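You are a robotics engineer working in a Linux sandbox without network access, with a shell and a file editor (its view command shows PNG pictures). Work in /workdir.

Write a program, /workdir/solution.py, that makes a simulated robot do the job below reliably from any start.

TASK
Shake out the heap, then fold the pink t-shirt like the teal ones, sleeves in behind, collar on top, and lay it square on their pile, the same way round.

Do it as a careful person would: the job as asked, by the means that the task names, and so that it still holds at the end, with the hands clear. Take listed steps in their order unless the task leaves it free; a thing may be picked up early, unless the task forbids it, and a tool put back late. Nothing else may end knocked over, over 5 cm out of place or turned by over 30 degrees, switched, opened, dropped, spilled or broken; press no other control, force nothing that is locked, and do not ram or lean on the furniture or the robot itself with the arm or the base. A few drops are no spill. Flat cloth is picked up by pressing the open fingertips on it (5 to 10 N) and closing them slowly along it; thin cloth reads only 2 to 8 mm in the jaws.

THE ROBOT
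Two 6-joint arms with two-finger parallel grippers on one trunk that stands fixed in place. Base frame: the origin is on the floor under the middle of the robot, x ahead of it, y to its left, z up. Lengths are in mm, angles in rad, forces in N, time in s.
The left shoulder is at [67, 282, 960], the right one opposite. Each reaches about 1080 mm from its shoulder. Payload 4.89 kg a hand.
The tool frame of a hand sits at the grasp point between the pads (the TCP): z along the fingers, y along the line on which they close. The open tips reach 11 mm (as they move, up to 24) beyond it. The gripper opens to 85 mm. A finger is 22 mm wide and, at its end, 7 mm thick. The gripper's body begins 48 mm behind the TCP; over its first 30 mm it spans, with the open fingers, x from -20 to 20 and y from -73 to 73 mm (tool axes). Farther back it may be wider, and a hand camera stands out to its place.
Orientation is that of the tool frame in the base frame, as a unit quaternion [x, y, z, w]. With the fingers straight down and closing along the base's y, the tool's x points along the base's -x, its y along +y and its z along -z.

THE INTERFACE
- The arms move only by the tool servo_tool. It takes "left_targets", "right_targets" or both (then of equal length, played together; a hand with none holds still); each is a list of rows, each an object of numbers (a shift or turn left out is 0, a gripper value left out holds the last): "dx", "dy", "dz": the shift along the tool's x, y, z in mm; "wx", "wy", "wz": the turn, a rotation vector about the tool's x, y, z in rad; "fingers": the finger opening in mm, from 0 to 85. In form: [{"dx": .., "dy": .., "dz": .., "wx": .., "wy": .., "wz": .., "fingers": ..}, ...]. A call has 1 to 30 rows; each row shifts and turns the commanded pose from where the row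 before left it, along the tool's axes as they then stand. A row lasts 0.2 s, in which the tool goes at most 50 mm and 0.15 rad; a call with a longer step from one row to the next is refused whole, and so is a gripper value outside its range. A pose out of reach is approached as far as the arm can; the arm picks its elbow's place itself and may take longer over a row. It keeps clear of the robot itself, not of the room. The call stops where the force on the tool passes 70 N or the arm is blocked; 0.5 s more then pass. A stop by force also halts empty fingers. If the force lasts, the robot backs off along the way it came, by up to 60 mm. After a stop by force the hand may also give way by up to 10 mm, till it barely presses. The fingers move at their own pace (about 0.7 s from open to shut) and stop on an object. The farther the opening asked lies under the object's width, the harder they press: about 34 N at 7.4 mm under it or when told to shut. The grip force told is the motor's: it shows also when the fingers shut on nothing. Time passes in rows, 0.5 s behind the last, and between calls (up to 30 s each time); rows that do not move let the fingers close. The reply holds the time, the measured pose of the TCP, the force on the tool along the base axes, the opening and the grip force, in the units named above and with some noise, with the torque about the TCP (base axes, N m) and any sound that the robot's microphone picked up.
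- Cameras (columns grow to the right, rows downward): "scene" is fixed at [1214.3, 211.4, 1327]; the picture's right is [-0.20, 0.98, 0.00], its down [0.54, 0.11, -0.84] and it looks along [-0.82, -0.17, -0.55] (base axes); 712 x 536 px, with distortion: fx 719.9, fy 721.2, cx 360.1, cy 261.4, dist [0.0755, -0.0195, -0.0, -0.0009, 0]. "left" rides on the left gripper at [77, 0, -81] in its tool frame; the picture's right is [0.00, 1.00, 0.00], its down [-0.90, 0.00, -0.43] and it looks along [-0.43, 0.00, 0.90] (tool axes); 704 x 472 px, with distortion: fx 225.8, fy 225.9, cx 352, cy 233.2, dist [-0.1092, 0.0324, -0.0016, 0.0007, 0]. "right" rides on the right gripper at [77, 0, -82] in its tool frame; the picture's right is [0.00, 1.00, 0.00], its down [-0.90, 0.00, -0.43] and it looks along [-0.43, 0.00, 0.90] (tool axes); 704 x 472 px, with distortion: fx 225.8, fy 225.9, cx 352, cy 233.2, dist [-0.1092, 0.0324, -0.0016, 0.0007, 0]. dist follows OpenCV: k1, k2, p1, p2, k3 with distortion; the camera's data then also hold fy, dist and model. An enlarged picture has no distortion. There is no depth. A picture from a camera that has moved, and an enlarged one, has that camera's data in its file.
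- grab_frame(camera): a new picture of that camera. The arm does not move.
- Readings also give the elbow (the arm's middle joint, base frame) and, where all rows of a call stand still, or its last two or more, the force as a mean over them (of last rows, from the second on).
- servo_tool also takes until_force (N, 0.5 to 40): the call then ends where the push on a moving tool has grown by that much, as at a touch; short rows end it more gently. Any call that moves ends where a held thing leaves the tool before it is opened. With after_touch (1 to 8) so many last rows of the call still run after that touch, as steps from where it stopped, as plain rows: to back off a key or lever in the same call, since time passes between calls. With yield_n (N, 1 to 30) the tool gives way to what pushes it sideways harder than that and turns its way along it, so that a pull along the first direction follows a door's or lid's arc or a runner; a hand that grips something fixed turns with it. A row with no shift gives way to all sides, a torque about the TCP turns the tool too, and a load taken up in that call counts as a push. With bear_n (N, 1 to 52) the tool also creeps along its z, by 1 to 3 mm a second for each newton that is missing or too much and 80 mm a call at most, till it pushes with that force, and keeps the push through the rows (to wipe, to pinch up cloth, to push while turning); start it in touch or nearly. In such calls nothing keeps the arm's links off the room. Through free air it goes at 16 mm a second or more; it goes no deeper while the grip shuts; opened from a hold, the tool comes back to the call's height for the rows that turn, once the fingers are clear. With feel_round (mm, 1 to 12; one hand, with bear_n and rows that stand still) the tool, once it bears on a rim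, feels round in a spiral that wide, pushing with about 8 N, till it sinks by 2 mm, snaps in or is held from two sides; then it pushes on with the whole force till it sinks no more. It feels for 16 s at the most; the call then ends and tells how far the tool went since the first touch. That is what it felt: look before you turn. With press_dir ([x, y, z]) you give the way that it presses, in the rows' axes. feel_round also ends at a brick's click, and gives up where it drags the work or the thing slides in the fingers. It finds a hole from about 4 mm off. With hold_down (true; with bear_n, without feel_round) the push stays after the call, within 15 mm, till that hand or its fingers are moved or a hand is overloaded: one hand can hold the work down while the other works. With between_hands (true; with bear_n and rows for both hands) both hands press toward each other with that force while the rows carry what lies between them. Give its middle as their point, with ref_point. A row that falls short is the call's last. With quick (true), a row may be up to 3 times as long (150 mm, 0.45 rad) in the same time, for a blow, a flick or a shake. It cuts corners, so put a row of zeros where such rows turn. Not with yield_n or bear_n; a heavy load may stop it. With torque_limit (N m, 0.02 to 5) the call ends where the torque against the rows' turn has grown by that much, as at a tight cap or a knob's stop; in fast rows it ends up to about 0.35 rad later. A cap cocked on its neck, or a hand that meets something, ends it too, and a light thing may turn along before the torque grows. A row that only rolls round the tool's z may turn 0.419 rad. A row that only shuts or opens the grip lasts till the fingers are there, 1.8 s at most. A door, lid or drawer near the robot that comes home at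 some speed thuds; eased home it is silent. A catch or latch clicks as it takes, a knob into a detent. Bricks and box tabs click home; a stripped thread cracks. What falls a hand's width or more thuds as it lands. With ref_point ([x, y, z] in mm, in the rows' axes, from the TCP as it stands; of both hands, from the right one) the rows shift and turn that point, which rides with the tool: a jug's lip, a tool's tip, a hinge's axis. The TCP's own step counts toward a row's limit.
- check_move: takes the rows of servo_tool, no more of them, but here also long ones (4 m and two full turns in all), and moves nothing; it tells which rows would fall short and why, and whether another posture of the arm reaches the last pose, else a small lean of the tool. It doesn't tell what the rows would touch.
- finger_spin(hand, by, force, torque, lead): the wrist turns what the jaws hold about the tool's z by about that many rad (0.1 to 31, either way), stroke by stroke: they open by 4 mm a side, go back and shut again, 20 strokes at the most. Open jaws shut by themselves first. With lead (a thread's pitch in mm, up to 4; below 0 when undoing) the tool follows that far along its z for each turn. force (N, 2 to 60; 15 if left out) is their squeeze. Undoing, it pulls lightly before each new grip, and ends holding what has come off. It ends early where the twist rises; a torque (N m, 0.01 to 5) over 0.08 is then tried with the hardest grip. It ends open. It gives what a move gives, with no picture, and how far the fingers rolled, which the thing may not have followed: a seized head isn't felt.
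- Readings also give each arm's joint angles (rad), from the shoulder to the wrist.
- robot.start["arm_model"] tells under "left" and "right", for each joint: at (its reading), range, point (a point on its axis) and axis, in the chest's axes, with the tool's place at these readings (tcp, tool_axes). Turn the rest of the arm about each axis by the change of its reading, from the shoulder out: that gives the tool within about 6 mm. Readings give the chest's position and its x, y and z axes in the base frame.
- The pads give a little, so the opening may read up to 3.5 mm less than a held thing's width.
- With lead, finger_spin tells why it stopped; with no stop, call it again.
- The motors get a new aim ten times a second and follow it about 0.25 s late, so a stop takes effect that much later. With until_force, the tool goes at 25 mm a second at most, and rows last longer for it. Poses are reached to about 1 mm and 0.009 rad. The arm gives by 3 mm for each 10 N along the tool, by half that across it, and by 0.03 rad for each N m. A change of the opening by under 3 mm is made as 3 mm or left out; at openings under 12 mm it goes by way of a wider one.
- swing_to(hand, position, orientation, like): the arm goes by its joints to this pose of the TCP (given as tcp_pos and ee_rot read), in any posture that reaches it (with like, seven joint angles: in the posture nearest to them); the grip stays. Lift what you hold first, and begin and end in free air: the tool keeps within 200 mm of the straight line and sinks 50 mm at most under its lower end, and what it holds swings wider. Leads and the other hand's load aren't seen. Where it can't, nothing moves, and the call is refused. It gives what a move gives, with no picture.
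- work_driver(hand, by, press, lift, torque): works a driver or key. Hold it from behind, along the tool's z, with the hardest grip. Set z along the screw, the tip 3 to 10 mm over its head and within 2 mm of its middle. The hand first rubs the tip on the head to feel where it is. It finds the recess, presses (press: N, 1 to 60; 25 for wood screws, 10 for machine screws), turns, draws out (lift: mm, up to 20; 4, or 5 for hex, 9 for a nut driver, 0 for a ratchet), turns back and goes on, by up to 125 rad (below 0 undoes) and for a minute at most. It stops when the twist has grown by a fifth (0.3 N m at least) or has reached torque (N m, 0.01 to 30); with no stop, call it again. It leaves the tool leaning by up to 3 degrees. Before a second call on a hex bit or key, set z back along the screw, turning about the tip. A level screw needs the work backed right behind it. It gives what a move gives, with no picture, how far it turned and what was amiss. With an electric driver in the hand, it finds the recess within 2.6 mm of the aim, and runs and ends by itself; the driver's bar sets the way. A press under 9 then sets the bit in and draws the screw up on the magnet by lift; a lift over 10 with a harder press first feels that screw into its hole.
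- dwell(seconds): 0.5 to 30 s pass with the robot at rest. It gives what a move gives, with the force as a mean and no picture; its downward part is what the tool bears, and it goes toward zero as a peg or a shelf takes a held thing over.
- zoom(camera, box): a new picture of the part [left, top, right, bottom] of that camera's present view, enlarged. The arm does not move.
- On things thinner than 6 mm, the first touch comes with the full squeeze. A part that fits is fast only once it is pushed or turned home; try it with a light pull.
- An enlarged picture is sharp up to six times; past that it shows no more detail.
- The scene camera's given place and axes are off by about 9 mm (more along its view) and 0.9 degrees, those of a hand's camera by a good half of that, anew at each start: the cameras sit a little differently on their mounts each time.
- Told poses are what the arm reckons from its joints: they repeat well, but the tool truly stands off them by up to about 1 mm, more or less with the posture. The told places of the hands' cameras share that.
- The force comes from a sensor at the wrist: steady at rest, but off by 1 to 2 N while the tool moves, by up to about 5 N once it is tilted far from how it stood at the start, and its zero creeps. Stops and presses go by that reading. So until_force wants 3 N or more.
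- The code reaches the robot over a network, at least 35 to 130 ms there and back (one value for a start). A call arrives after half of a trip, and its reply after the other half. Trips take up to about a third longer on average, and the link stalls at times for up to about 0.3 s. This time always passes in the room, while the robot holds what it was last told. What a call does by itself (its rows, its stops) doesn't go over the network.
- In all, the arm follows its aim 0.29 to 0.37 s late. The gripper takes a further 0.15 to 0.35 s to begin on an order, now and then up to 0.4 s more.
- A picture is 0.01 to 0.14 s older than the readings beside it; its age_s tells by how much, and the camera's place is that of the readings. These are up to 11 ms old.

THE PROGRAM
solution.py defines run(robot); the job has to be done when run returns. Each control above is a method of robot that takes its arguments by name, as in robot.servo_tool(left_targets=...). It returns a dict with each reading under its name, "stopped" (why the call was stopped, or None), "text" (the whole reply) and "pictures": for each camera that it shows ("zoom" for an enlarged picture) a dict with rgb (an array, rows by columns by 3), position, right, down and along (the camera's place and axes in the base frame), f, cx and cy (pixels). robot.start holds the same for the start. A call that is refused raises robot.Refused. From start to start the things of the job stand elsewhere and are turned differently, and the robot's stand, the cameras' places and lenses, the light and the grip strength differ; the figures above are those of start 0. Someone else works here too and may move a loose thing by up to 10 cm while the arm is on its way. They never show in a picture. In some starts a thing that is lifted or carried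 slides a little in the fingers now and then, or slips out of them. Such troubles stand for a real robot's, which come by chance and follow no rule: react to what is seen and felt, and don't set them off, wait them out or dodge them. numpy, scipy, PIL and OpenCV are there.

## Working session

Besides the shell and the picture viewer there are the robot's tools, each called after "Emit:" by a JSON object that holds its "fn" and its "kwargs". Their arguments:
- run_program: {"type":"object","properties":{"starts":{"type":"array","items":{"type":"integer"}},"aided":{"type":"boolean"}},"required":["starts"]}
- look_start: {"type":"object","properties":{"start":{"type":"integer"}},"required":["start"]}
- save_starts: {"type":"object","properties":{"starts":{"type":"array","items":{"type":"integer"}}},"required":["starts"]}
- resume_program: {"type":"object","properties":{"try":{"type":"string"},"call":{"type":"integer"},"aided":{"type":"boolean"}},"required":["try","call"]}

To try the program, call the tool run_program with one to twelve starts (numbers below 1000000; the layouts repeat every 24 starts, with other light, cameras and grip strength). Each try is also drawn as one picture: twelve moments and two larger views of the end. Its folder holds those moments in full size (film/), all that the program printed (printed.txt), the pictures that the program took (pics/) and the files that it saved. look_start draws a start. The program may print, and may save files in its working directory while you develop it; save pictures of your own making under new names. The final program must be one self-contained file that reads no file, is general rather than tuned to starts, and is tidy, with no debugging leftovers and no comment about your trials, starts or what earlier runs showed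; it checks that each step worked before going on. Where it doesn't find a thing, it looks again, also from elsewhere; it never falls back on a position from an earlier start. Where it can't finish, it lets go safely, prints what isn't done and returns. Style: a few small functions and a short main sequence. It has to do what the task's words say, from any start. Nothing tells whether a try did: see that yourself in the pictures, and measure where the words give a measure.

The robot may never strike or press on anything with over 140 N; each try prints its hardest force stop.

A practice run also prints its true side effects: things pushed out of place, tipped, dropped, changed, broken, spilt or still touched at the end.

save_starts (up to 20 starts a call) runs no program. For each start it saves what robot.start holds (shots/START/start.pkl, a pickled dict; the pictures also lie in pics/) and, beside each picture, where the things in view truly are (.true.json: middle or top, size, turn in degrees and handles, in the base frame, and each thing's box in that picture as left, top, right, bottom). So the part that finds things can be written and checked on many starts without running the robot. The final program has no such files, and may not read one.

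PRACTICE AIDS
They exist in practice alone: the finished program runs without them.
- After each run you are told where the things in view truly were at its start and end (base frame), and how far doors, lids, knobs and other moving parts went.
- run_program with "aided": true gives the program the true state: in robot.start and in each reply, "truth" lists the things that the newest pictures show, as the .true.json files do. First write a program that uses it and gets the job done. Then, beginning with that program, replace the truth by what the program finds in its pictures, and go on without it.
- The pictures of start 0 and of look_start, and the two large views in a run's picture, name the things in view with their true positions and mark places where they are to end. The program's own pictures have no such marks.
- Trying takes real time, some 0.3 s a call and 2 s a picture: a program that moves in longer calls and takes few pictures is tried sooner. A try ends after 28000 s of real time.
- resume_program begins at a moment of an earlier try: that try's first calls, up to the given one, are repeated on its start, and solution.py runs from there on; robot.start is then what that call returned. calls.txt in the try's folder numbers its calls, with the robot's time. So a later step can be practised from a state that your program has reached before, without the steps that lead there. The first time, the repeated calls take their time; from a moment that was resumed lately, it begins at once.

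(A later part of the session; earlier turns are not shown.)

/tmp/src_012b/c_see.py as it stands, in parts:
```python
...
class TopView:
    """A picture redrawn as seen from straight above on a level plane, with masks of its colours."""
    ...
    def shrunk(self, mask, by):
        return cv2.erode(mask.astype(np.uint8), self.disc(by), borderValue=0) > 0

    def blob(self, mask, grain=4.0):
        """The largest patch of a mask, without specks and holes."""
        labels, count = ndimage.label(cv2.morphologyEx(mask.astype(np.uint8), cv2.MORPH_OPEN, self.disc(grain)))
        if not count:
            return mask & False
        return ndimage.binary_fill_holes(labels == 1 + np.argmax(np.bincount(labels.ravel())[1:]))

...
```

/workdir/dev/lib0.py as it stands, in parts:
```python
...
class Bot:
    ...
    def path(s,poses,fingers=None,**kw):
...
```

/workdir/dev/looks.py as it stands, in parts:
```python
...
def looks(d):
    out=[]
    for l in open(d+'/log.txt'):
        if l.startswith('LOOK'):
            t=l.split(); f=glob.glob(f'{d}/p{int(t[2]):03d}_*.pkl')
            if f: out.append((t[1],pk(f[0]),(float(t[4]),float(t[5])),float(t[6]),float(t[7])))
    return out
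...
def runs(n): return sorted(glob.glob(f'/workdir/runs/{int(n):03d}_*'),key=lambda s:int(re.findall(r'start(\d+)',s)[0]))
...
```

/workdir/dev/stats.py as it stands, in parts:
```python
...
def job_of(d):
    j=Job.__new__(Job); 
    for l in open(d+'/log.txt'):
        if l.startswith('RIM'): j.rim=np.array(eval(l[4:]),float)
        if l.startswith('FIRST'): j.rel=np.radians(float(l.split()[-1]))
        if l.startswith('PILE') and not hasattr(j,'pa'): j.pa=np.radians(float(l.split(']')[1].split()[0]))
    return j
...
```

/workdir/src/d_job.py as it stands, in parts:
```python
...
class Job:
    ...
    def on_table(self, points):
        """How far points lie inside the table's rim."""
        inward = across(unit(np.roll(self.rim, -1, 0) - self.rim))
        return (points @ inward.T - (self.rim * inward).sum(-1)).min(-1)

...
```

View /tmp/m.png

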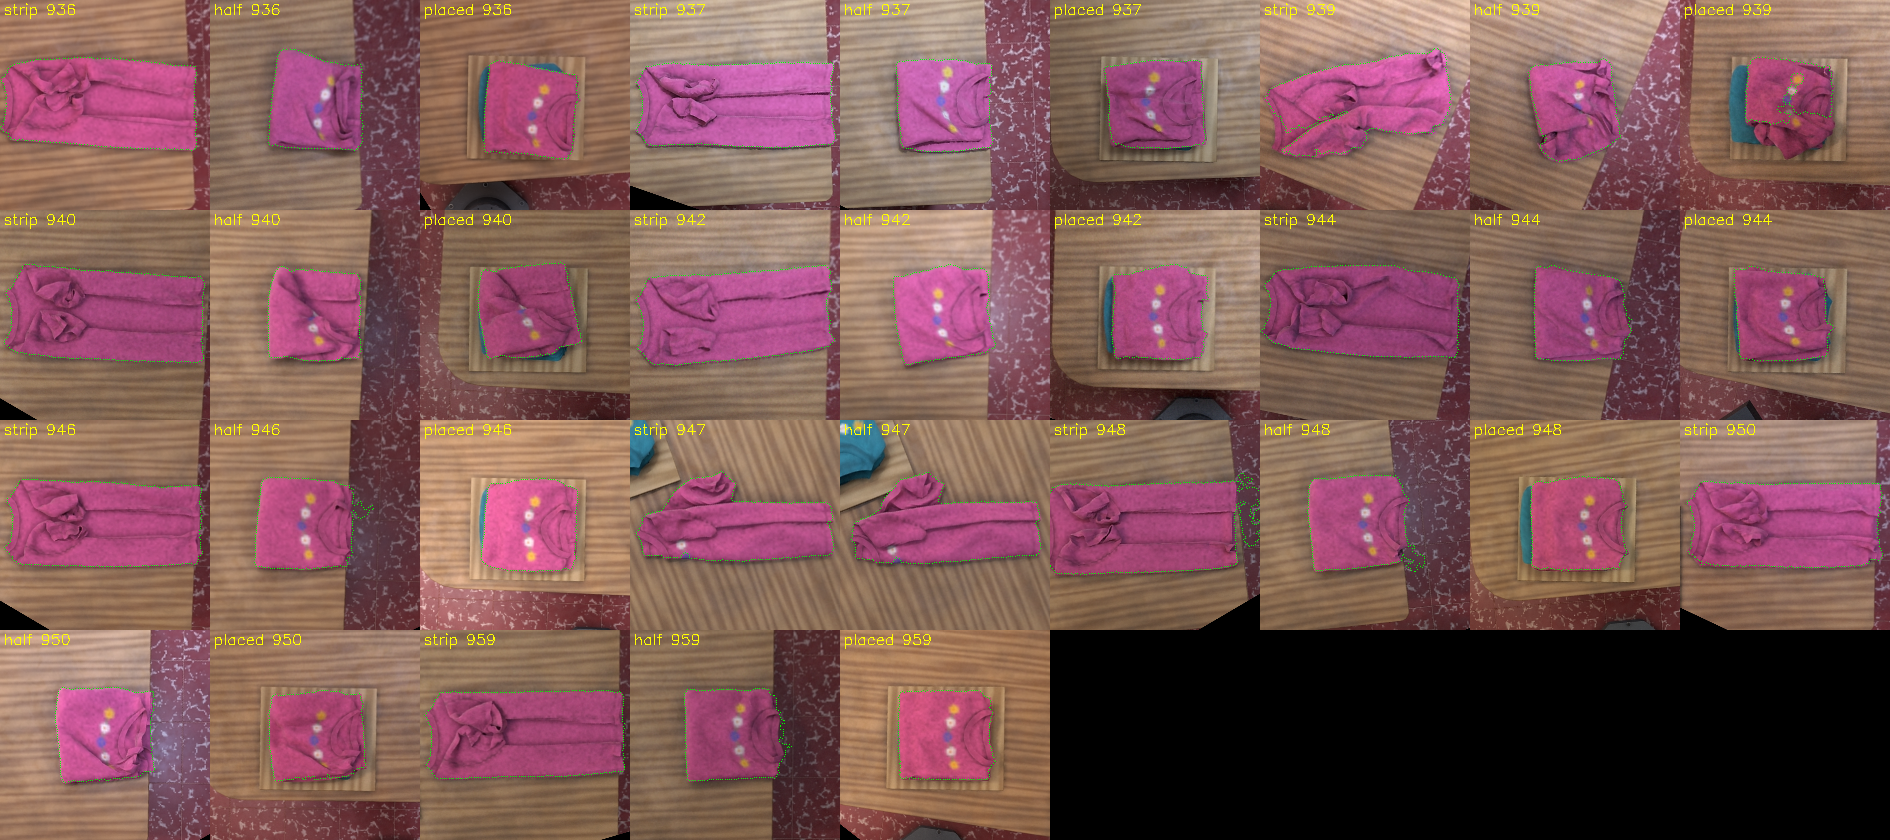

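```bash
cd /workdir; for s in 959 936; do echo == $s; grep "^PILE\|^LANE" runs/014_start$s/log.txt; sed -n '/STEP fold_in_half/,/LOOK half/p' runs/014_start$s/log.txt | grep -v "glance\|grab_frame\|zoom" | cut -c1-190; done; echo == 940;  sed -n '/STEP fold_in_half/,/STEP lay/p' runs/014_start940/log.txt | grep -v "glance\|grab_frame\|zoom" | cut -c1-200
```

```text
== 959
PILE [606. 152.] 101.0 [192. 179.]
LANE [ 673 -405] 91 rel -10
PILE [625.9  99.9] 98.3 [192. 180.]
STEP fold_in_half
MOVE cost 2.2 [('l', [616, -48], [628, -385], 'lean0.2', 'twist0.30'), ('r', [745, -54], [756, -370], 'lean0.2', 'twist0.00')]
84 t 142.0 dt4 rows 4 l:[603.7, -24.1, 894.2] F[0.2, 0.3, -0.5] w54.0 g0.1 r:[749.0, -27.8, 893.1] F[0.6, -1.0, 0.1] w54.0 g0.1 
undisturbed
86 t 143.7 dt11 rows 4 l:[604.2, -22.7, 780.6] F[0.5, 0.3, -0.6] w54.0 g0.1 r:[747.7, -26.4, 779.9] F[0.2, -1.0, 0.2] w54.0 g0.1 
87 t 144.8 dt26 rows 2 l:[604.4, -24.5, 765.5] F[0.6, -0.2, 11.5] w54.3 g1.1 r:[749.7, -26.8, 763.4] F[-2.2, -2.2, 8.4] w54.8 g1.0 
88 t 146.8 dt54 rows 3 l:[612.5, -49.8, 768.9] F[-1.0, 2.3, 9.7] w2.4 g35.7 r:[752.5, -52.8, 768.3] F[-0.5, -2.3, 10.3] w0.0 g28.6 
89 t 148.5 dt45 rows 2 r:[749.2, -32.3, 793.8] F[0.7, -1.6, 0.1] w54.0 g0.1 
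90 t 149.6 dt27 rows 2 r:[749.3, -32.0, 778.7] F[-0.2, -1.4, 0.6] w54.0 g0.0 
91 t 150.7 dt28 rows 2 r:[749.0, -31.9, 765.1] F[-1.9, -0.9, 13.6] w55.6 g2.8 
92 t 152.0 dt39 rows 3 r:[751.4, -57.6, 768.6] F[0.1, 2.3, 11.7] w2.7 g35.5 
93 t 155.5 dt80 rows 14 l:[615.2, -379.6, 784.0] F[0.5, 0.9, -1.4] w2.4 g35.6 r:[756.0, -372.0, 786.9] F[-0.5, -0.4, 1.1] w2.4 g35.8 
94 t 157.0 dt22 rows 1 l:[615.4, -379.5, 784.0] F[0.4, 0.1, -1.4] w26.5 g0.1 r:[756.0, -372.0, 786.8] F[-0.3, -0.6, 0.8] w26.5 g0.1 
95 t 158.1 dt13 rows 2 l:[616.0, -379.7, 889.5] F[0.4, 0.5, -2.3] w26.5 g0.1 r:[756.2, -372.3, 893.2] F[-0.7, -0.6, 0.0] w26.5 g0.0 
96 t 160.3 dt8 rows 7 l:[472.5, 292.3, 1083.3] F[0.1, -0.1, -0.1] w69.7 g0.0 r:[693.4, -311.3, 1176.9] F[-0.3, -0.5, 0.4] w69.7 g0.0 
LOOK half 97 at 694 -323 745 0.017 area 34175 print 546 right
== 936
PILE [470.5 311.5] 131.8 [192. 179.]
LANE [882 -44] 132 rel 0
PILE [491.9 288.3] 130.9 [192. 179.]
STEP fold_in_half
MOVE cost 0.9 [('r', [624, 179], [802, -50], 'lean0.2', 'twist0.00'), ('l', [711, 264], [906, 12], 'lean0.2', 'twist0.00')]
89 t 150.4 dt5 rows 6 l:[699.5, 287.0, 893.5] F[-0.1, 0.2, 0.0] w54.1 g0.0 r:[604.1, 199.4, 891.0] F[-1.0, 0.5, -0.3] w54.1 g0.0 
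undisturbed
91 t 153.2 dt37 rows 4 l:[697.3, 289.1, 780.0] F[0.1, 0.1, 0.1] w54.1 g0.0 r:[604.6, 199.9, 777.3] F[-0.6, 0.0, -0.1] w54.1 g0.1 
92 t 154.3 dt25 rows 2 l:[697.5, 288.9, 763.4] F[-1.9, -0.8, 9.1] w54.5 g1.5 r:[604.3, 200.2, 765.7] F[-0.7, -0.5, 9.3] w55.1 g1.6 
93 t 157.4 dt90 rows 3 l:[715.1, 269.1, 767.8] F[-1.7, 1.9, 9.6] w2.0 g21.6 r:[620.4, 178.3, 768.3] F[-0.3, -0.5, 8.9] w5.9 g11.4 
94 t 161.2 dt113 rows 14 l:[899.1, 19.4, 784.3] F[-1.0, 0.1, 0.7] w2.0 g21.5 r:[802.1, -51.5, 789.6] F[-0.4, 0.1, 1.2] w5.0 g21.8 
95 t 162.6 dt48 rows 1 l:[899.2, 19.5, 784.0] F[-0.5, -0.4, 0.8] w26.1 g0.0 r:[802.2, -51.5, 789.7] F[-0.3, -0.2, 0.2] w25.7 g0.0 
96 t 163.7 dt34 rows 2 l:[899.7, 18.9, 889.4] F[-0.4, 0.0, -0.9] w26.1 g0.2 r:[802.0, -50.9, 895.9] F[-0.1, -0.5, 0.2] w25.7 g0.1 
97 t 166.0 dt20 rows 7 l:[471.3, 291.6, 1083.7] F[-0.3, -0.2, -0.2] w70.0 g0.1 r:[735.5, -17.4, 1185.6] F[-0.7, -0.1, -0.2] w71.0 g0.0 
LOOK half 98 at 825 28 745 0.729 area 32553 print 459 right
== 940
STEP fold_in_half
MOVE cost 0.6 [('r', [653, 225], [651, -114], 'lean0.2', 'twist0.00'), ('l', [790, 207], [789, -97], 'lean0.2', 'twist0.00')]
78 t 138.2 dt4 rows 6 l:[796.4, 234.4, 894.5] F[0.6, 0.0, 0.0] w54.0 g0.1 r:[646.7, 250.5, 894.3] F[0.6, -0.1, -0.2] w54.3 g0.0 
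undisturbed
80 t 140.4 dt10 rows 4 l:[795.2, 236.0, 781.2] F[0.6, 0.1, 0.6] w54.0 g0.0 r:[648.0, 252.6, 780.6] F[0.5, -0.1, -0.2] w54.3 g0.0 
81 t 141.6 dt28 rows 2 l:[794.9, 234.8, 763.9] F[-1.2, -0.3, 9.1] w54.8 g1.4 r:[648.9, 252.9, 763.5] F[-1.2, -1.3, 5.2] w55.1 g1.4 
82 t 143.7 dt66 rows 3 l:[797.2, 209.0, 769.0] F[-0.7, 3.1, 12.5] w1.9 g2.3 r:[648.1, 227.1, 768.5] F[-0.2, 0.5, 5.8] w2.4 g19.9 
83 t 147.5 dt100 rows 14 l:[790.6, -92.7, 786.5] F[0.7, 0.4, 0.4] w0.0 g17.0 r:[647.5, -114.9, 786.7] F[0.1, 0.5, -0.2] w2.4 g20.3 stopped in row 14 (left hand): the held thing left the tool; the comm
84 t 152.3 dt107 rows 15 l:[794.8, 207.1, 774.1] F[0.6, -0.2, 0.1] w0.0 g16.6 r:[648.0, 225.4, 775.1] F[-0.1, -0.5, -0.1] w2.4 g20.6 
85 t 153.9 dt33 rows 1 l:[794.8, 207.1, 774.1] F[0.7, 0.1, 0.1] w25.9 g0.1 r:[648.0, 225.4, 775.1] F[0.3, -0.2, -0.2] w26.5 g0.0 
86 t 155.2 dt25 rows 2 l:[794.2, 207.3, 892.1] F[0.0, -0.5, 0.3] w25.9 g0.1 r:[647.5, 225.0, 892.9] F[0.1, -0.4, 0.0] w26.5 g0.1 
TROUBLE in carry : the cloth could not be carried all the way
87 t 158.2 dt6 rows 6 l:[679.3, 79.4, 1183.1] F[-0.1, -0.1, 0.0] w70.5 g0.0 r:[470.6, -292.6, 1083.7] F[-0.6, 0.2, -0.2] w69.9 g0.0 
LOOK half 88 at 717 45 745 0.058 area 51633 print 0 left
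measure [ 718 -138] 89.8 L 378 W 179 all 181   collar [656 229]
MOVE cost 2.9 [('r', [654, 210], [653, -117], 'lean0.6', 'twist0.00'), ('l', [695, 165], [695, -72], 'lean0.2', 'twist0.30')]
90 t 161.5 dt4 rows 6 l:[693.0, 193.8, 892.7] F[1.0, 0.4, 0.3] w54.3 g0.0 r:[640.1, 237.0, 889.3] F[1.0, 0.3, -1.3] w54.0 g0.0 
undisturbed
92 t 164.4 dt29 rows 4 l:[692.0, 193.7, 778.9] F[0.8, 0.4, 0.8] w54.3 g0.2 r:[642.9, 237.8, 777.3] F[1.4, -0.1, -0.6] w54.0 g0.1 
93 t 165.8 dt32 rows 2 l:[691.2, 192.5, 763.9] F[-0.8, 0.5, 9.6] w54.8 g1.4 r:[643.1, 239.3, 764.1] F[0.3, -0.6, 8.1] w54.8 g1.3 
94 t 168.2 dt60 rows 3 l:[701.0, 166.6, 768.2] F[1.4, -0.6, 8.9] w2.4 g2.5 r:[640.9, 211.4, 767.7] F[1.0, -2.3, 9.1] w1.9 g20.6 
95 t 171.8 dt62 rows 14 l:[699.6, -73.4, 787.1] F[0.7, 0.0, 0.0] w0.0 g16.9 r:[643.5, -117.7, 786.7] F[0.9, 0.3, 0.0] w1.9 g20.9 
96 t 175.8 dt52 rows 15 l:[700.3, 165.7, 775.9] F[0.3, 0.0, -0.3] w0.0 g16.8 r:[640.6, 210.0, 772.5] F[0.7, -0.6, -0.8] w1.9 g20.8 
97 t 177.4 dt15 rows 1 l:[700.3, 165.8, 775.9] F[0.3, 0.2, 0.0] w25.9 g0.1 r:[640.6, 209.9, 772.6] F[0.5, -0.3, -0.8] w25.9 g0.0 
98 t 178.7 dt7 rows 2 l:[700.0, 165.8, 893.6] F[0.1, -0.2, 0.1] w25.9 g0.1 r:[640.5, 210.6, 889.8] F[0.6, 0.1, -1.0] w25.9 g0.0 
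TROUBLE in carry : the cloth could not be carried all the way
99 t 180.8 dt2 rows 6 l:[675.5, 67.6, 1185.3] F[-0.1, -0.5, 0.0] w70.5 g0.0 r:[471.0, -292.8, 1085.0] F[-0.3, -0.2, 0.5] w70.5 g0.1 
LOOK half 100 at 715 38 745 0.058 area 49914 print 0 left
measure [ 718 -138] 90.3 L 363 W 180 all 184   collar [654 214]
MOVE cost 2.5 [('l', [646, 187], [648, -110], 'lean0.6', 'twist0.00'), ('r', [691, 145], [692, -68], 'lean0.0', 'twist0.00')]
102 t 184.7 dt4 rows 8 l:[631.6, 213.5, 890.1] F[-1.1, -1.4, -1.0] w54.3 g0.1 r:[690.5, 173.3, 893.4] F[0.2, 0.0, -0.2] w54.3 g0.1 
undisturbed
104 t 186.7 dt8 rows 4 l:[634.2, 214.1, 778.0] F[-1.6, -1.3, -0.5] w54.3 g0.0 r:[691.5, 173.6, 779.8] F[-0.2, 0.0, 0.4] w54.3 g0.0 
105 t 187.9 dt12 rows 2 l:[635.6, 216.1, 764.1] F[-1.1, -1.6, 10.8] w55.6 g2.2 r:[690.8, 173.9, 762.6] F[-1.0, -0.5, 5.0] w54.8 g0.6 
106 t 189.0 dt12 rows 1 l:[635.6, 216.1, 764.1] F[-0.6, -1.1, 10.6] w55.6 g2.2 r:[690.8, 174.1, 762.4] F[-1.1, -0.6, 6.3] w55.1 g1.3 
107 t 191.8 dt31 rows 3 l:[633.5, 188.6, 768.0] F[-1.2, -3.8, 12.1] w3.5 g20.7 r:[691.2, 148.0, 767.9] F[-0.9, 0.4, 10.6] w3.5 g21.0 
108 t 195.3 dt36 rows 13 l:[635.7, -110.4, 783.9] F[-1.1, 2.6, 0.6] w3.2 g20.2 r:[696.3, -68.4, 787.2] F[-0.5, -3.0, -1.3] w3.5 g20.9 
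109 t 197.3 dt26 rows 1 l:[635.4, -109.8, 783.4] F[-1.0, -1.3, -0.9] w25.9 g0.1 r:[696.1, -66.1, 788.3] F[-0.6, 0.2, -0.2] w25.7 g0.0 
110 t 198.6 dt11 rows 2 l:[635.1, -110.8, 890.8] F[-1.6, -1.0, -1.1] w26.5 g0.0 r:[695.8, -65.8, 893.7] F[-0.9, 0.3, -0.2] w25.7 g0.1 
111 t 200.9 dt6 rows 7 l:[471.2, 292.1, 1084.2] F[0.1, -0.2, -0.3] w69.9 g0.1 r:[676.6, -71.7, 1184.9] F[-0.2, 0.4, 0.3] w69.9 g0.1 
LOOK half 112 at 715 -47 745 0.058 area 32253 print 208 right
STEP lay_on_pile
```

```bash
cd /workdir; echo == 954; sed -n '/STEP spread/,/STEP shake/p' runs/014_start954/log.txt | grep -v "glance\|grab_frame\|zoom" | cut -c1-330;  python dev/overlay.py 14 2 7 10 -t laid,flat,strip,half -c 8 -r 2.4 -m 10
```

```text
== 954
STEP spread
MOVE cost 3.4 [('r', [860, 15], [874, 2], 'lean0.4', 'twist-0.00'), ('l', [927, 244], [1066, 206], 'lean0.4', 'twist-0.35')]
40 t 72.7 dt2 rows 5 l:[939.8, 224.2, 891.5] F[-0.1, -0.5, 0.4] w43.9 g0.1 r:[878.3, -1.2, 891.4] F[0.2, -1.0, 0.2] w44.3 g0.0 
undisturbed
42 t 74.9 dt5 rows 4 l:[940.4, 224.9, 780.9] F[0.7, -0.5, 0.7] w43.9 g0.0 r:[879.2, -0.0, 780.3] F[0.4, -0.7, -0.1] w44.3 g0.1 
43 t 76.1 dt7 rows 2 l:[941.1, 224.2, 766.3] F[-0.7, -1.0, 10.7] w44.3 g2.0 r:[879.1, 0.9, 766.5] F[-0.6, -1.0, 9.6] w44.6 g1.9 
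44 t 78.1 dt43 rows 3 l:[923.4, 235.8, 768.1] F[2.6, -2.7, 9.8] w2.9 g40.7 r:[858.6, 6.0, 768.7] F[2.6, -1.2, 9.4] w1.1 g40.3 
45 t 82.6 dt100 rows 14 l:[775.0, 452.6, 1203.8] F[0.2, -1.5, 0.0] w2.5 g40.8 r:[599.9, 263.1, 1198.7] F[0.6, -1.2, 0.1] w0.7 g40.8 
46 t 86.4 dt61 rows 15 l:[922.5, 237.1, 773.8] F[0.2, -0.2, 1.7] w2.5 g41.0 r:[857.6, 5.9, 774.0] F[0.3, -0.3, -0.3] w0.7 g41.2 
47 t 87.8 dt27 rows 1 l:[922.7, 236.9, 774.0] F[0.6, -0.8, 1.2] w25.6 g0.1 r:[857.8, 5.8, 774.0] F[0.5, -0.7, -0.3] w25.6 g0.1 
48 t 88.9 dt12 rows 2 l:[923.0, 236.8, 891.3] F[-0.3, -0.1, 0.7] w25.6 g0.2 r:[857.8, 5.9, 891.3] F[0.0, -0.8, -0.3] w25.6 g0.0 
TROUBLE in carry : the cloth could not be carried all the way
TROUBLE in spread : the cloth could not be carried all the way
49 t 90.8 dt5 rows 5 l:[740.6, 212.3, 1184.0] F[0.5, -1.1, 0.6] w69.8 g0.1 r:[470.2, -292.2, 1083.0] F[0.2, -0.2, -0.4] w70.6 g0.1 
LOOK flat 50 at 810 229 739 0.816 area 75177 print 0 left
measure [938 153] 141.7 L 295 W 330 all 333   collar [750 360]
STEP shake_out
```

View /tmp/m.png

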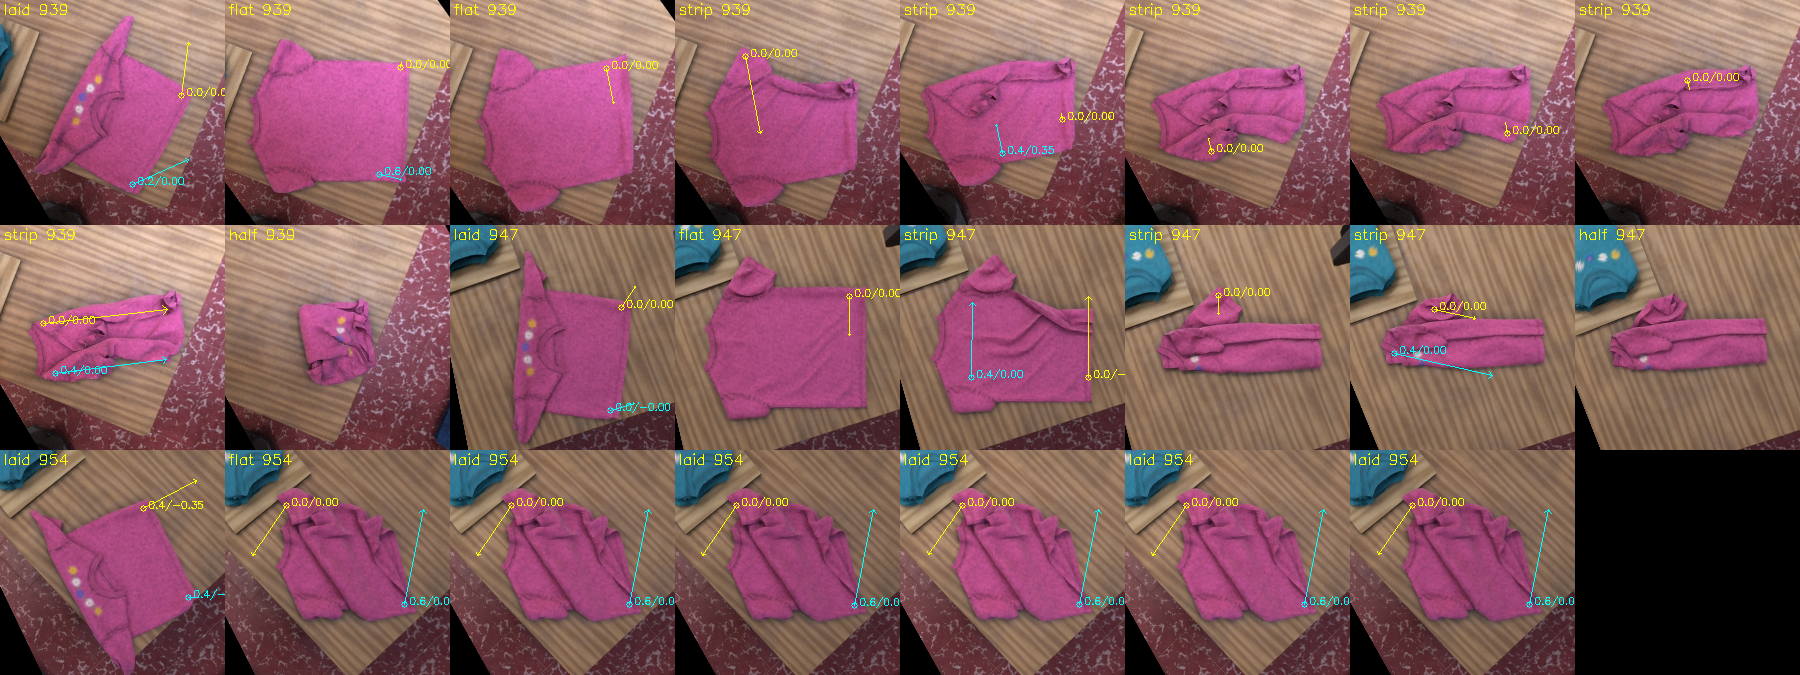

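```bash
cd /workdir; grep -v '^[0-9]* \|glance\|undist' runs/014_start947/log.txt | sed -n '/^LANE/p;/STEP spread/,/fold_in_half/p' | cut -c1-150; sed -n '/STEP fold_sides/,/LOOK strip/p' runs/014_start947/log.txt | grep "^[0-9]* t" | cut -c1-150; echo; grep -v '^[0-9]* \|glance\|undist' runs/014_start939/log.txt | sed -n '/^LANE/p;/^FIRST/p;/STEP spread/,/fold_sides/p' | cut -c1-150; grep " rows 3 " runs/014_start940/log.txt | grep -o " w[0-9.]* g[0-9.]*" | tr '\n' ';'; python dev/overlay.py 14 3 7 -t flat,strip,half -c 5 -r 1.5 -m 5 -H 260
```

```text
LANE [791 303] 162 rel 70
STEP spread
MOVE cost 0.3 [('r', [665, 178], [726, 177], 'lean0.0', 'twist-0.00'), ('l', [766, 405], [814, 443], 'lean0.0', 'twist0.00')]
span 280
LOOK flat 54 at 620 396 739 1.254 area 114574 print 0 left
measure [791 316] 161.8 L 390 W 292 all 390 open flat collar [432 427]
STEP fold_sides
MOVE cost 0.0 [('l', [793, 443], [764, 354], 'lean0.0', 'twist0.00')]
LOOK strip 65 at 616 384 741 1.254 area 100154 print 0 left
measure [767 242] 136.8 L 394 W 279 all 383   collar [497 501]
MOVE cost 2.2 [('l', [760, 237], [819, 420], 'lean0.0', 'twist-0.35'), ('r', [494, 324], [550, 493], 'lean0.4', 'twist0.00')]
LOOK strip 76 at 641 463 741 1.254 area 49815 print 77 left
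measure [748 393] 147.8 L 309 W 155 all 222   collar [469 496]
MOVE cost 0.0 [('l', [629, 572], [615, 529], 'lean0.0', 'twist0.00')]
LOOK strip 87 at 641 450 741 1.254 area 47749 print 85 left
measure [748 393] 149.3 L 311 W 151 all 197   collar [467 492]
STEP fold_in_half
56 t 100.1 dt4 rows 4 l:[801.7, 465.6, 895.8] F[0.2, -0.5, 1.0] w44.9 g0.1 r:[471.5, -293.8, 1086.5] F[0.4, -0.2, 0.2] w44.5 g0.0 
58 t 101.9 dt2 rows 4 l:[802.8, 466.6, 781.4] F[0.5, -0.3, 0.2] w44.9 g0.0 
59 t 103.0 dt4 rows 2 l:[800.7, 464.2, 763.6] F[0.3, 0.5, 6.1] w44.9 g1.3 
60 t 104.2 dt14 rows 3 l:[794.1, 444.9, 766.0] F[0.3, 2.6, 7.6] w2.0 g35.8 
61 t 106.8 dt33 rows 5 l:[764.0, 353.7, 775.9] F[-0.2, 0.3, 0.8] w2.0 g35.6 
62 t 108.3 dt24 rows 1 l:[763.4, 354.4, 775.1] F[0.1, 0.4, 0.5] w26.0 g0.0 
63 t 109.5 dt14 rows 2 l:[763.5, 354.1, 893.6] F[0.4, 0.6, 0.7] w26.0 g0.0 
64 t 111.5 dt3 rows 3 l:[623.1, 395.1, 1177.3] F[-0.2, -0.1, -0.6] w70.9 g0.0 r:[471.7, -293.5, 1086.4] F[0.2, 0.7, 0.2] w70.5 g0.1 

LANE [763 462] 157 rel 20
FIRST [697 360] rel -10
STEP spread
MOVE cost 3.6 [('r', [542, 338], [689, 341], 'lean0.2', 'twist0.00'), ('l', [733, 488], [797, 600], 'lean0.0', 'twist0.00')]
span 276
LOOK flat 50 at 610 548 738 1.176 area 99560 print 1 left
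measure [756 463] 155.9 L 380 W 290 all 362 open  collar [433 626]
STEP spread
MOVE cost 4.7 [('r', [645, 373], [689, 341], 'lean0.6', 'twist0.00'), ('l', [791, 589], [797, 600], 'lean0.0', 'twist0.00')]
span 291
LOOK flat 63 at 616 536 738 1.176 area 96817 print 0 left
measure [769 470] 168.4 L 363 W 287 all 356 open flat collar [435 584]
STEP fold_sides
 w85.3 g0.1; w85.3 g0.1; w0.0 g16.8; w69.9 g0.0; w70.7 g0.0; w4.9 g14.1; w5.7 g9.2; w2.4 g20.8; w1.9 g19.9; w1.9 g20.9; w2.4 g21.0; w2.4 g20.9; w2.4 g20.4; w1.9 g2.3; w2.4 g19.9; w2.4 g2.5; w1.9 g20.6; w3.5 g20.7; w3.5 g21.0; w69.9 g0.1; w69.9 g0.1; w5.1 g20.9; w70.5 g0.1; w69.9 g0.1;
```

View /tmp/m.png

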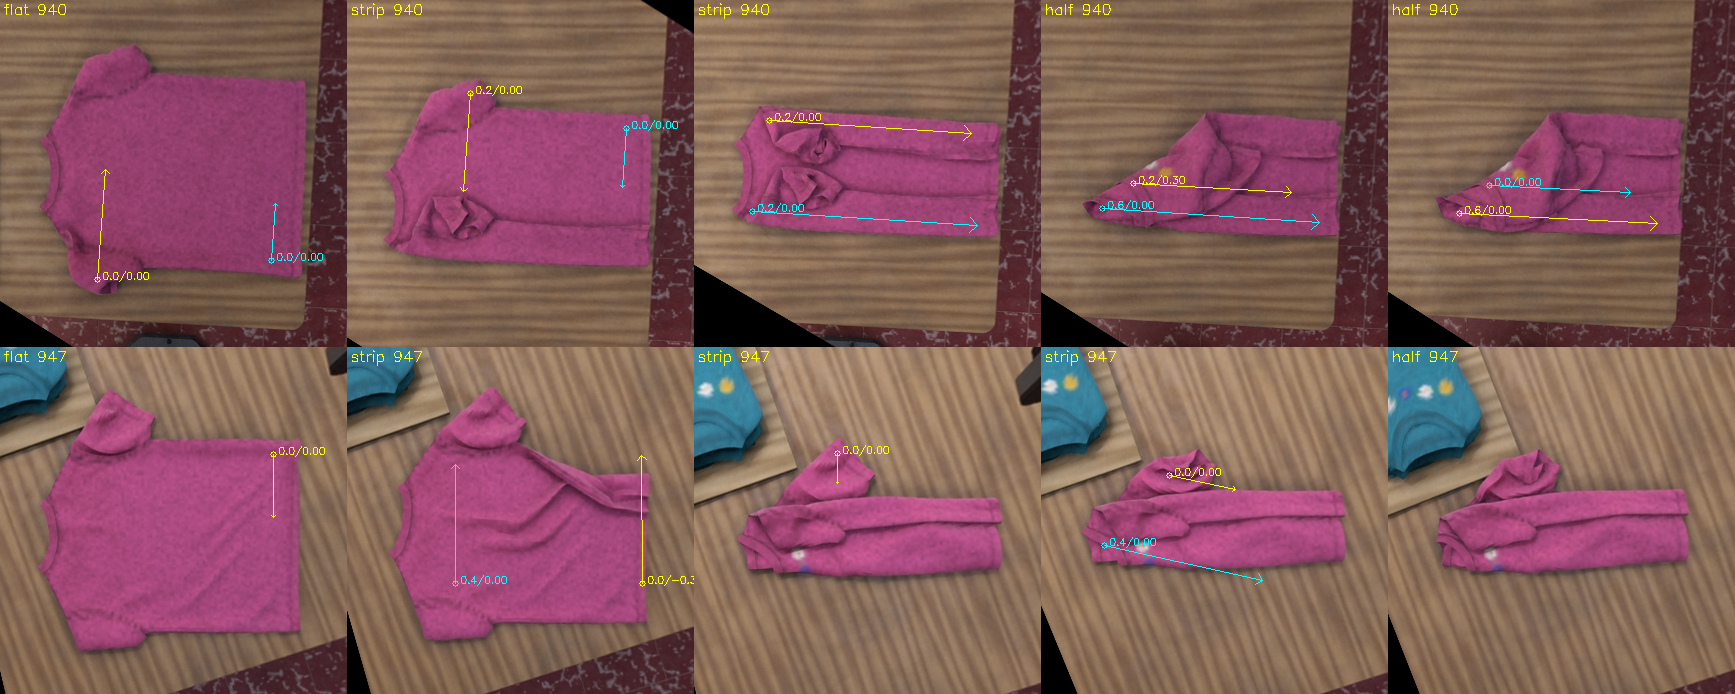

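```bash
cd /workdir; cat > /tmp/c.py <<'E'
import sys; sys.path.insert(0,'/workdir/dev')
from stats import *
for n in(12,13,14):
  for d in runs(n):
    j=job_of(d); S=[];F=[];W=[]
    for tag,p,c,z,turn in looks(d):
        if tag not in('laid','flat','strip','half'): continue
        v=TopView(p,c,z+2); on=j.on_table(v.places); h=v.hsv.copy(); h[...,0]=(h[...,0]+180)%360+180
        m=v.shrunk(v.blob((h[...,0]>290)&(h[...,0]<362)&(h[...,1]>.3)&(on>5)),4); S.append(h[m]); fl=(on<-50)&(on>-90)&v.seen&(h[...,0]>290)&(h[...,0]<350)&(h[...,1]>.3); F.append(h[fl]); W.append(h[v.shrunk(v.masks['wood'],4)&(on>5)][::20])
    S,F,W=map(np.vstack,(S,F,W)); q=lambda a,f,ps=(1,50,99):'/'.join(f%x for x in np.percentile(a,ps)) if len(a) else '-'
    print(d[-3:],'shirt h',q(S[:,0],'%.0f'),'s',q(S[:,1],'%.2f'),'v',q(S[:,2],'%.0f',(1,10,50)),'| floor n',len(F),'h',q(F[:,0],'%.0f',(1,50)),'s',q(F[:,1],'%.2f',(50,99)),'v',q(F[:,2],'%.0f',(50,99)),'| wood h',q(W[:,0],'%.0f',(.1,)))
E
python /tmp/c.py
```

```text
889 shirt h 323/327/335 s 0.47/0.57/0.62 v 140/183/214 | floor n 41733 h 341/348 s 0.46/0.55 v 110/139 | wood h 378
890 shirt h 325/327/336 s 0.42/0.56/0.59 v 158/193/220 | floor n 20580 h 340/348 s 0.44/0.52 v 121/144 | wood h 379
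891 shirt h 327/329/337 s 0.45/0.56/0.59 v 149/184/219 | floor n 3730 h 339/349 s 0.39/0.50 v 126/152 | wood h 379
893 shirt h 323/328/337 s 0.45/0.57/0.61 v 146/184/211 | floor n 21143 h 330/348 s 0.42/0.54 v 111/141 | wood h 379
895 shirt h 324/327/336 s 0.46/0.57/0.60 v 135/173/211 | floor n 19428 h 337/349 s 0.39/0.51 v 124/141 | wood h 379
896 shirt h 324/327/335 s 0.44/0.57/0.59 v 165/192/221 | floor n 14480 h 343/349 s 0.42/0.52 v 126/149 | wood h 378
897 shirt h 324/328/336 s 0.44/0.57/0.60 v 136/181/213 | floor n 23275 h 341/348 s 0.44/0.52 v 113/139 | wood h 379
899 shirt h 324/328/339 s 0.45/0.57/0.61 v 145/175/210 | floor n 14048 h 344/349 s 0.43/0.53 v 119/148 | wood h 378
901 shirt h 324/327/335 s 0.45/0.56/0.60 v 144/188/221 | floor n 15862 h 345/349 s 0.42/0.53 v 118/147 | wood h 377
904 shirt h 324/327/335 s 0.44/0.57/0.61 v 143/184/212 | floor n 27807 h 338/347 s 0.45/0.53 v 111/139 | wood h 379
906 shirt h 325/328/334 s 0.46/0.57/0.61 v 133/177/211 | floor n 39870 h 341/347 s 0.46/0.55 v 93/120 | wood h 379
910 shirt h 327/329/337 s 0.44/0.57/0.61 v 139/180/210 | floor n 20995 h 341/347 s 0.45/0.54 v 91/116 | wood h 379
912 shirt h 318/328/337 s 0.42/0.52/0.58 v 150/187/203 | floor n 230 h 302/347 s 0.41/0.61 v 44/153 | wood h 380
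915 shirt h 328/330/337 s 0.46/0.55/0.60 v 138/172/207 | floor n 1034 h 339/349 s 0.40/0.51 v 135/160 | wood h 379
916 shirt h 321/327/335 s 0.47/0.57/0.60 v 134/179/211 | floor n 34085 h 330/343 s 0.45/0.54 v 87/139 | wood h 378
918 shirt h 325/328/334 s 0.46/0.56/0.60 v 144/181/212 | floor n 13572 h 345/349 s 0.43/0.51 v 134/167 | wood h 378
920 shirt h 325/327/336 s 0.49/0.57/0.62 v 132/179/215 | floor n 18840 h 344/349 s 0.41/0.52 v 130/156 | wood h 378
922 shirt h 326/328/334 s 0.49/0.56/0.59 v 149/183/213 | floor n 11361 h 343/349 s 0.38/0.50 v 131/157 | wood h 378
923 shirt h 322/326/335 s 0.48/0.57/0.60 v 145/183/222 | floor n 41578 h 343/348 s 0.45/0.53 v 116/143 | wood h 379
924 shirt h 323/326/332 s 0.49/0.57/0.59 v 163/193/220 | floor n 58793 h 340/347 s 0.45/0.53 v 122/149 | wood h 378
926 shirt h 327/329/335 s 0.46/0.57/0.62 v 122/175/209 | floor n 31086 h 342/348 s 0.46/0.55 v 95/125 | wood h 379
931 shirt h 325/327/334 s 0.49/0.57/0.60 v 155/184/215 | floor n 35380 h 343/349 s 0.43/0.55 v 113/137 | wood h 380
932 shirt h 323/328/336 s 0.45/0.57/0.60 v 149/185/213 | floor n 25457 h 343/349 s 0.42/0.53 v 113/138 | wood h 379
935 shirt h 327/331/340 s 0.50/0.57/0.62 v 136/171/205 | floor n 15087 h 346/349 s 0.43/0.49 v 137/174 | wood h 379
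936 shirt h 323/326/334 s 0.46/0.56/0.60 v 152/189/222 | floor n 32087 h 343/348 s 0.40/0.53 v 133/161 | wood h 379
937 shirt h 327/330/337 s 0.47/0.56/0.62 v 128/180/210 | floor n 688 h 347/350 s 0.38/0.50 v 137/166 | wood h 380
939 shirt h 329/335/343 s 0.49/0.59/0.63 v 117/148/182 | floor n 3528 h 340/349 s 0.41/0.50 v 146/180 | wood h 379
940 shirt h 324/327/334 s 0.48/0.57/0.61 v 133/177/210 | floor n 31884 h 335/348 s 0.45/0.57 v 106/139 | wood h 379
942 shirt h 326/328/335 s 0.46/0.57/0.60 v 148/180/214 | floor n 22628 h 342/349 s 0.42/0.51 v 142/170 | wood h 377
944 shirt h 321/326/337 s 0.46/0.57/0.61 v 135/186/219 | floor n 60024 h 331/346 s 0.44/0.55 v 123/157 | wood h 378
946 shirt h 325/328/335 s 0.45/0.57/0.61 v 142/183/211 | floor n 22792 h 333/348 s 0.43/0.55 v 101/131 | wood h 378
947 shirt h 325/328/334 s 0.47/0.58/0.63 v 134/181/215 | floor n 16950 h 343/348 s 0.47/0.56 v 95/127 | wood h 379
948 shirt h 323/328/338 s 0.46/0.57/0.61 v 139/182/213 | floor n 38428 h 329/345 s 0.44/0.52 v 111/137 | wood h 378
950 shirt h 328/332/342 s 0.46/0.58/0.63 v 130/174/202 | floor n 32137 h 334/347 s 0.43/0.52 v 128/166 | wood h 379
954 shirt h 324/328/335 s 0.48/0.57/0.63 v 133/175/209 | floor n 31967 h 344/349 s 0.45/0.55 v 107/140 | wood h 379
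959 shirt h 327/329/335 s 0.45/0.58/0.61 v 138/186/214 | floor n 9508 h 340/349 s 0.46/0.55 v 104/135 | wood h 380
```

```bash
cd /workdir; python -c "
import cv2,glob;print(cv2.imread('runs/014_start950/film.png').shape, glob.glob('runs/014_start950/film/*')[-3:], cv2.imread(sorted(glob.glob('runs/014_start950/film/*'))[-1]).shape)"; python dev/looks.py 14 0 1 4 5 6 8 9 11 -t placed -r 0.65 -H 140 -c 4
```

```text
(1000, 1280, 3) ['runs/014_start950/film/08_114s.png', 'runs/014_start950/film/11_171s.png', 'runs/014_start950/film/03_44s.png'] (400, 640, 3)
```

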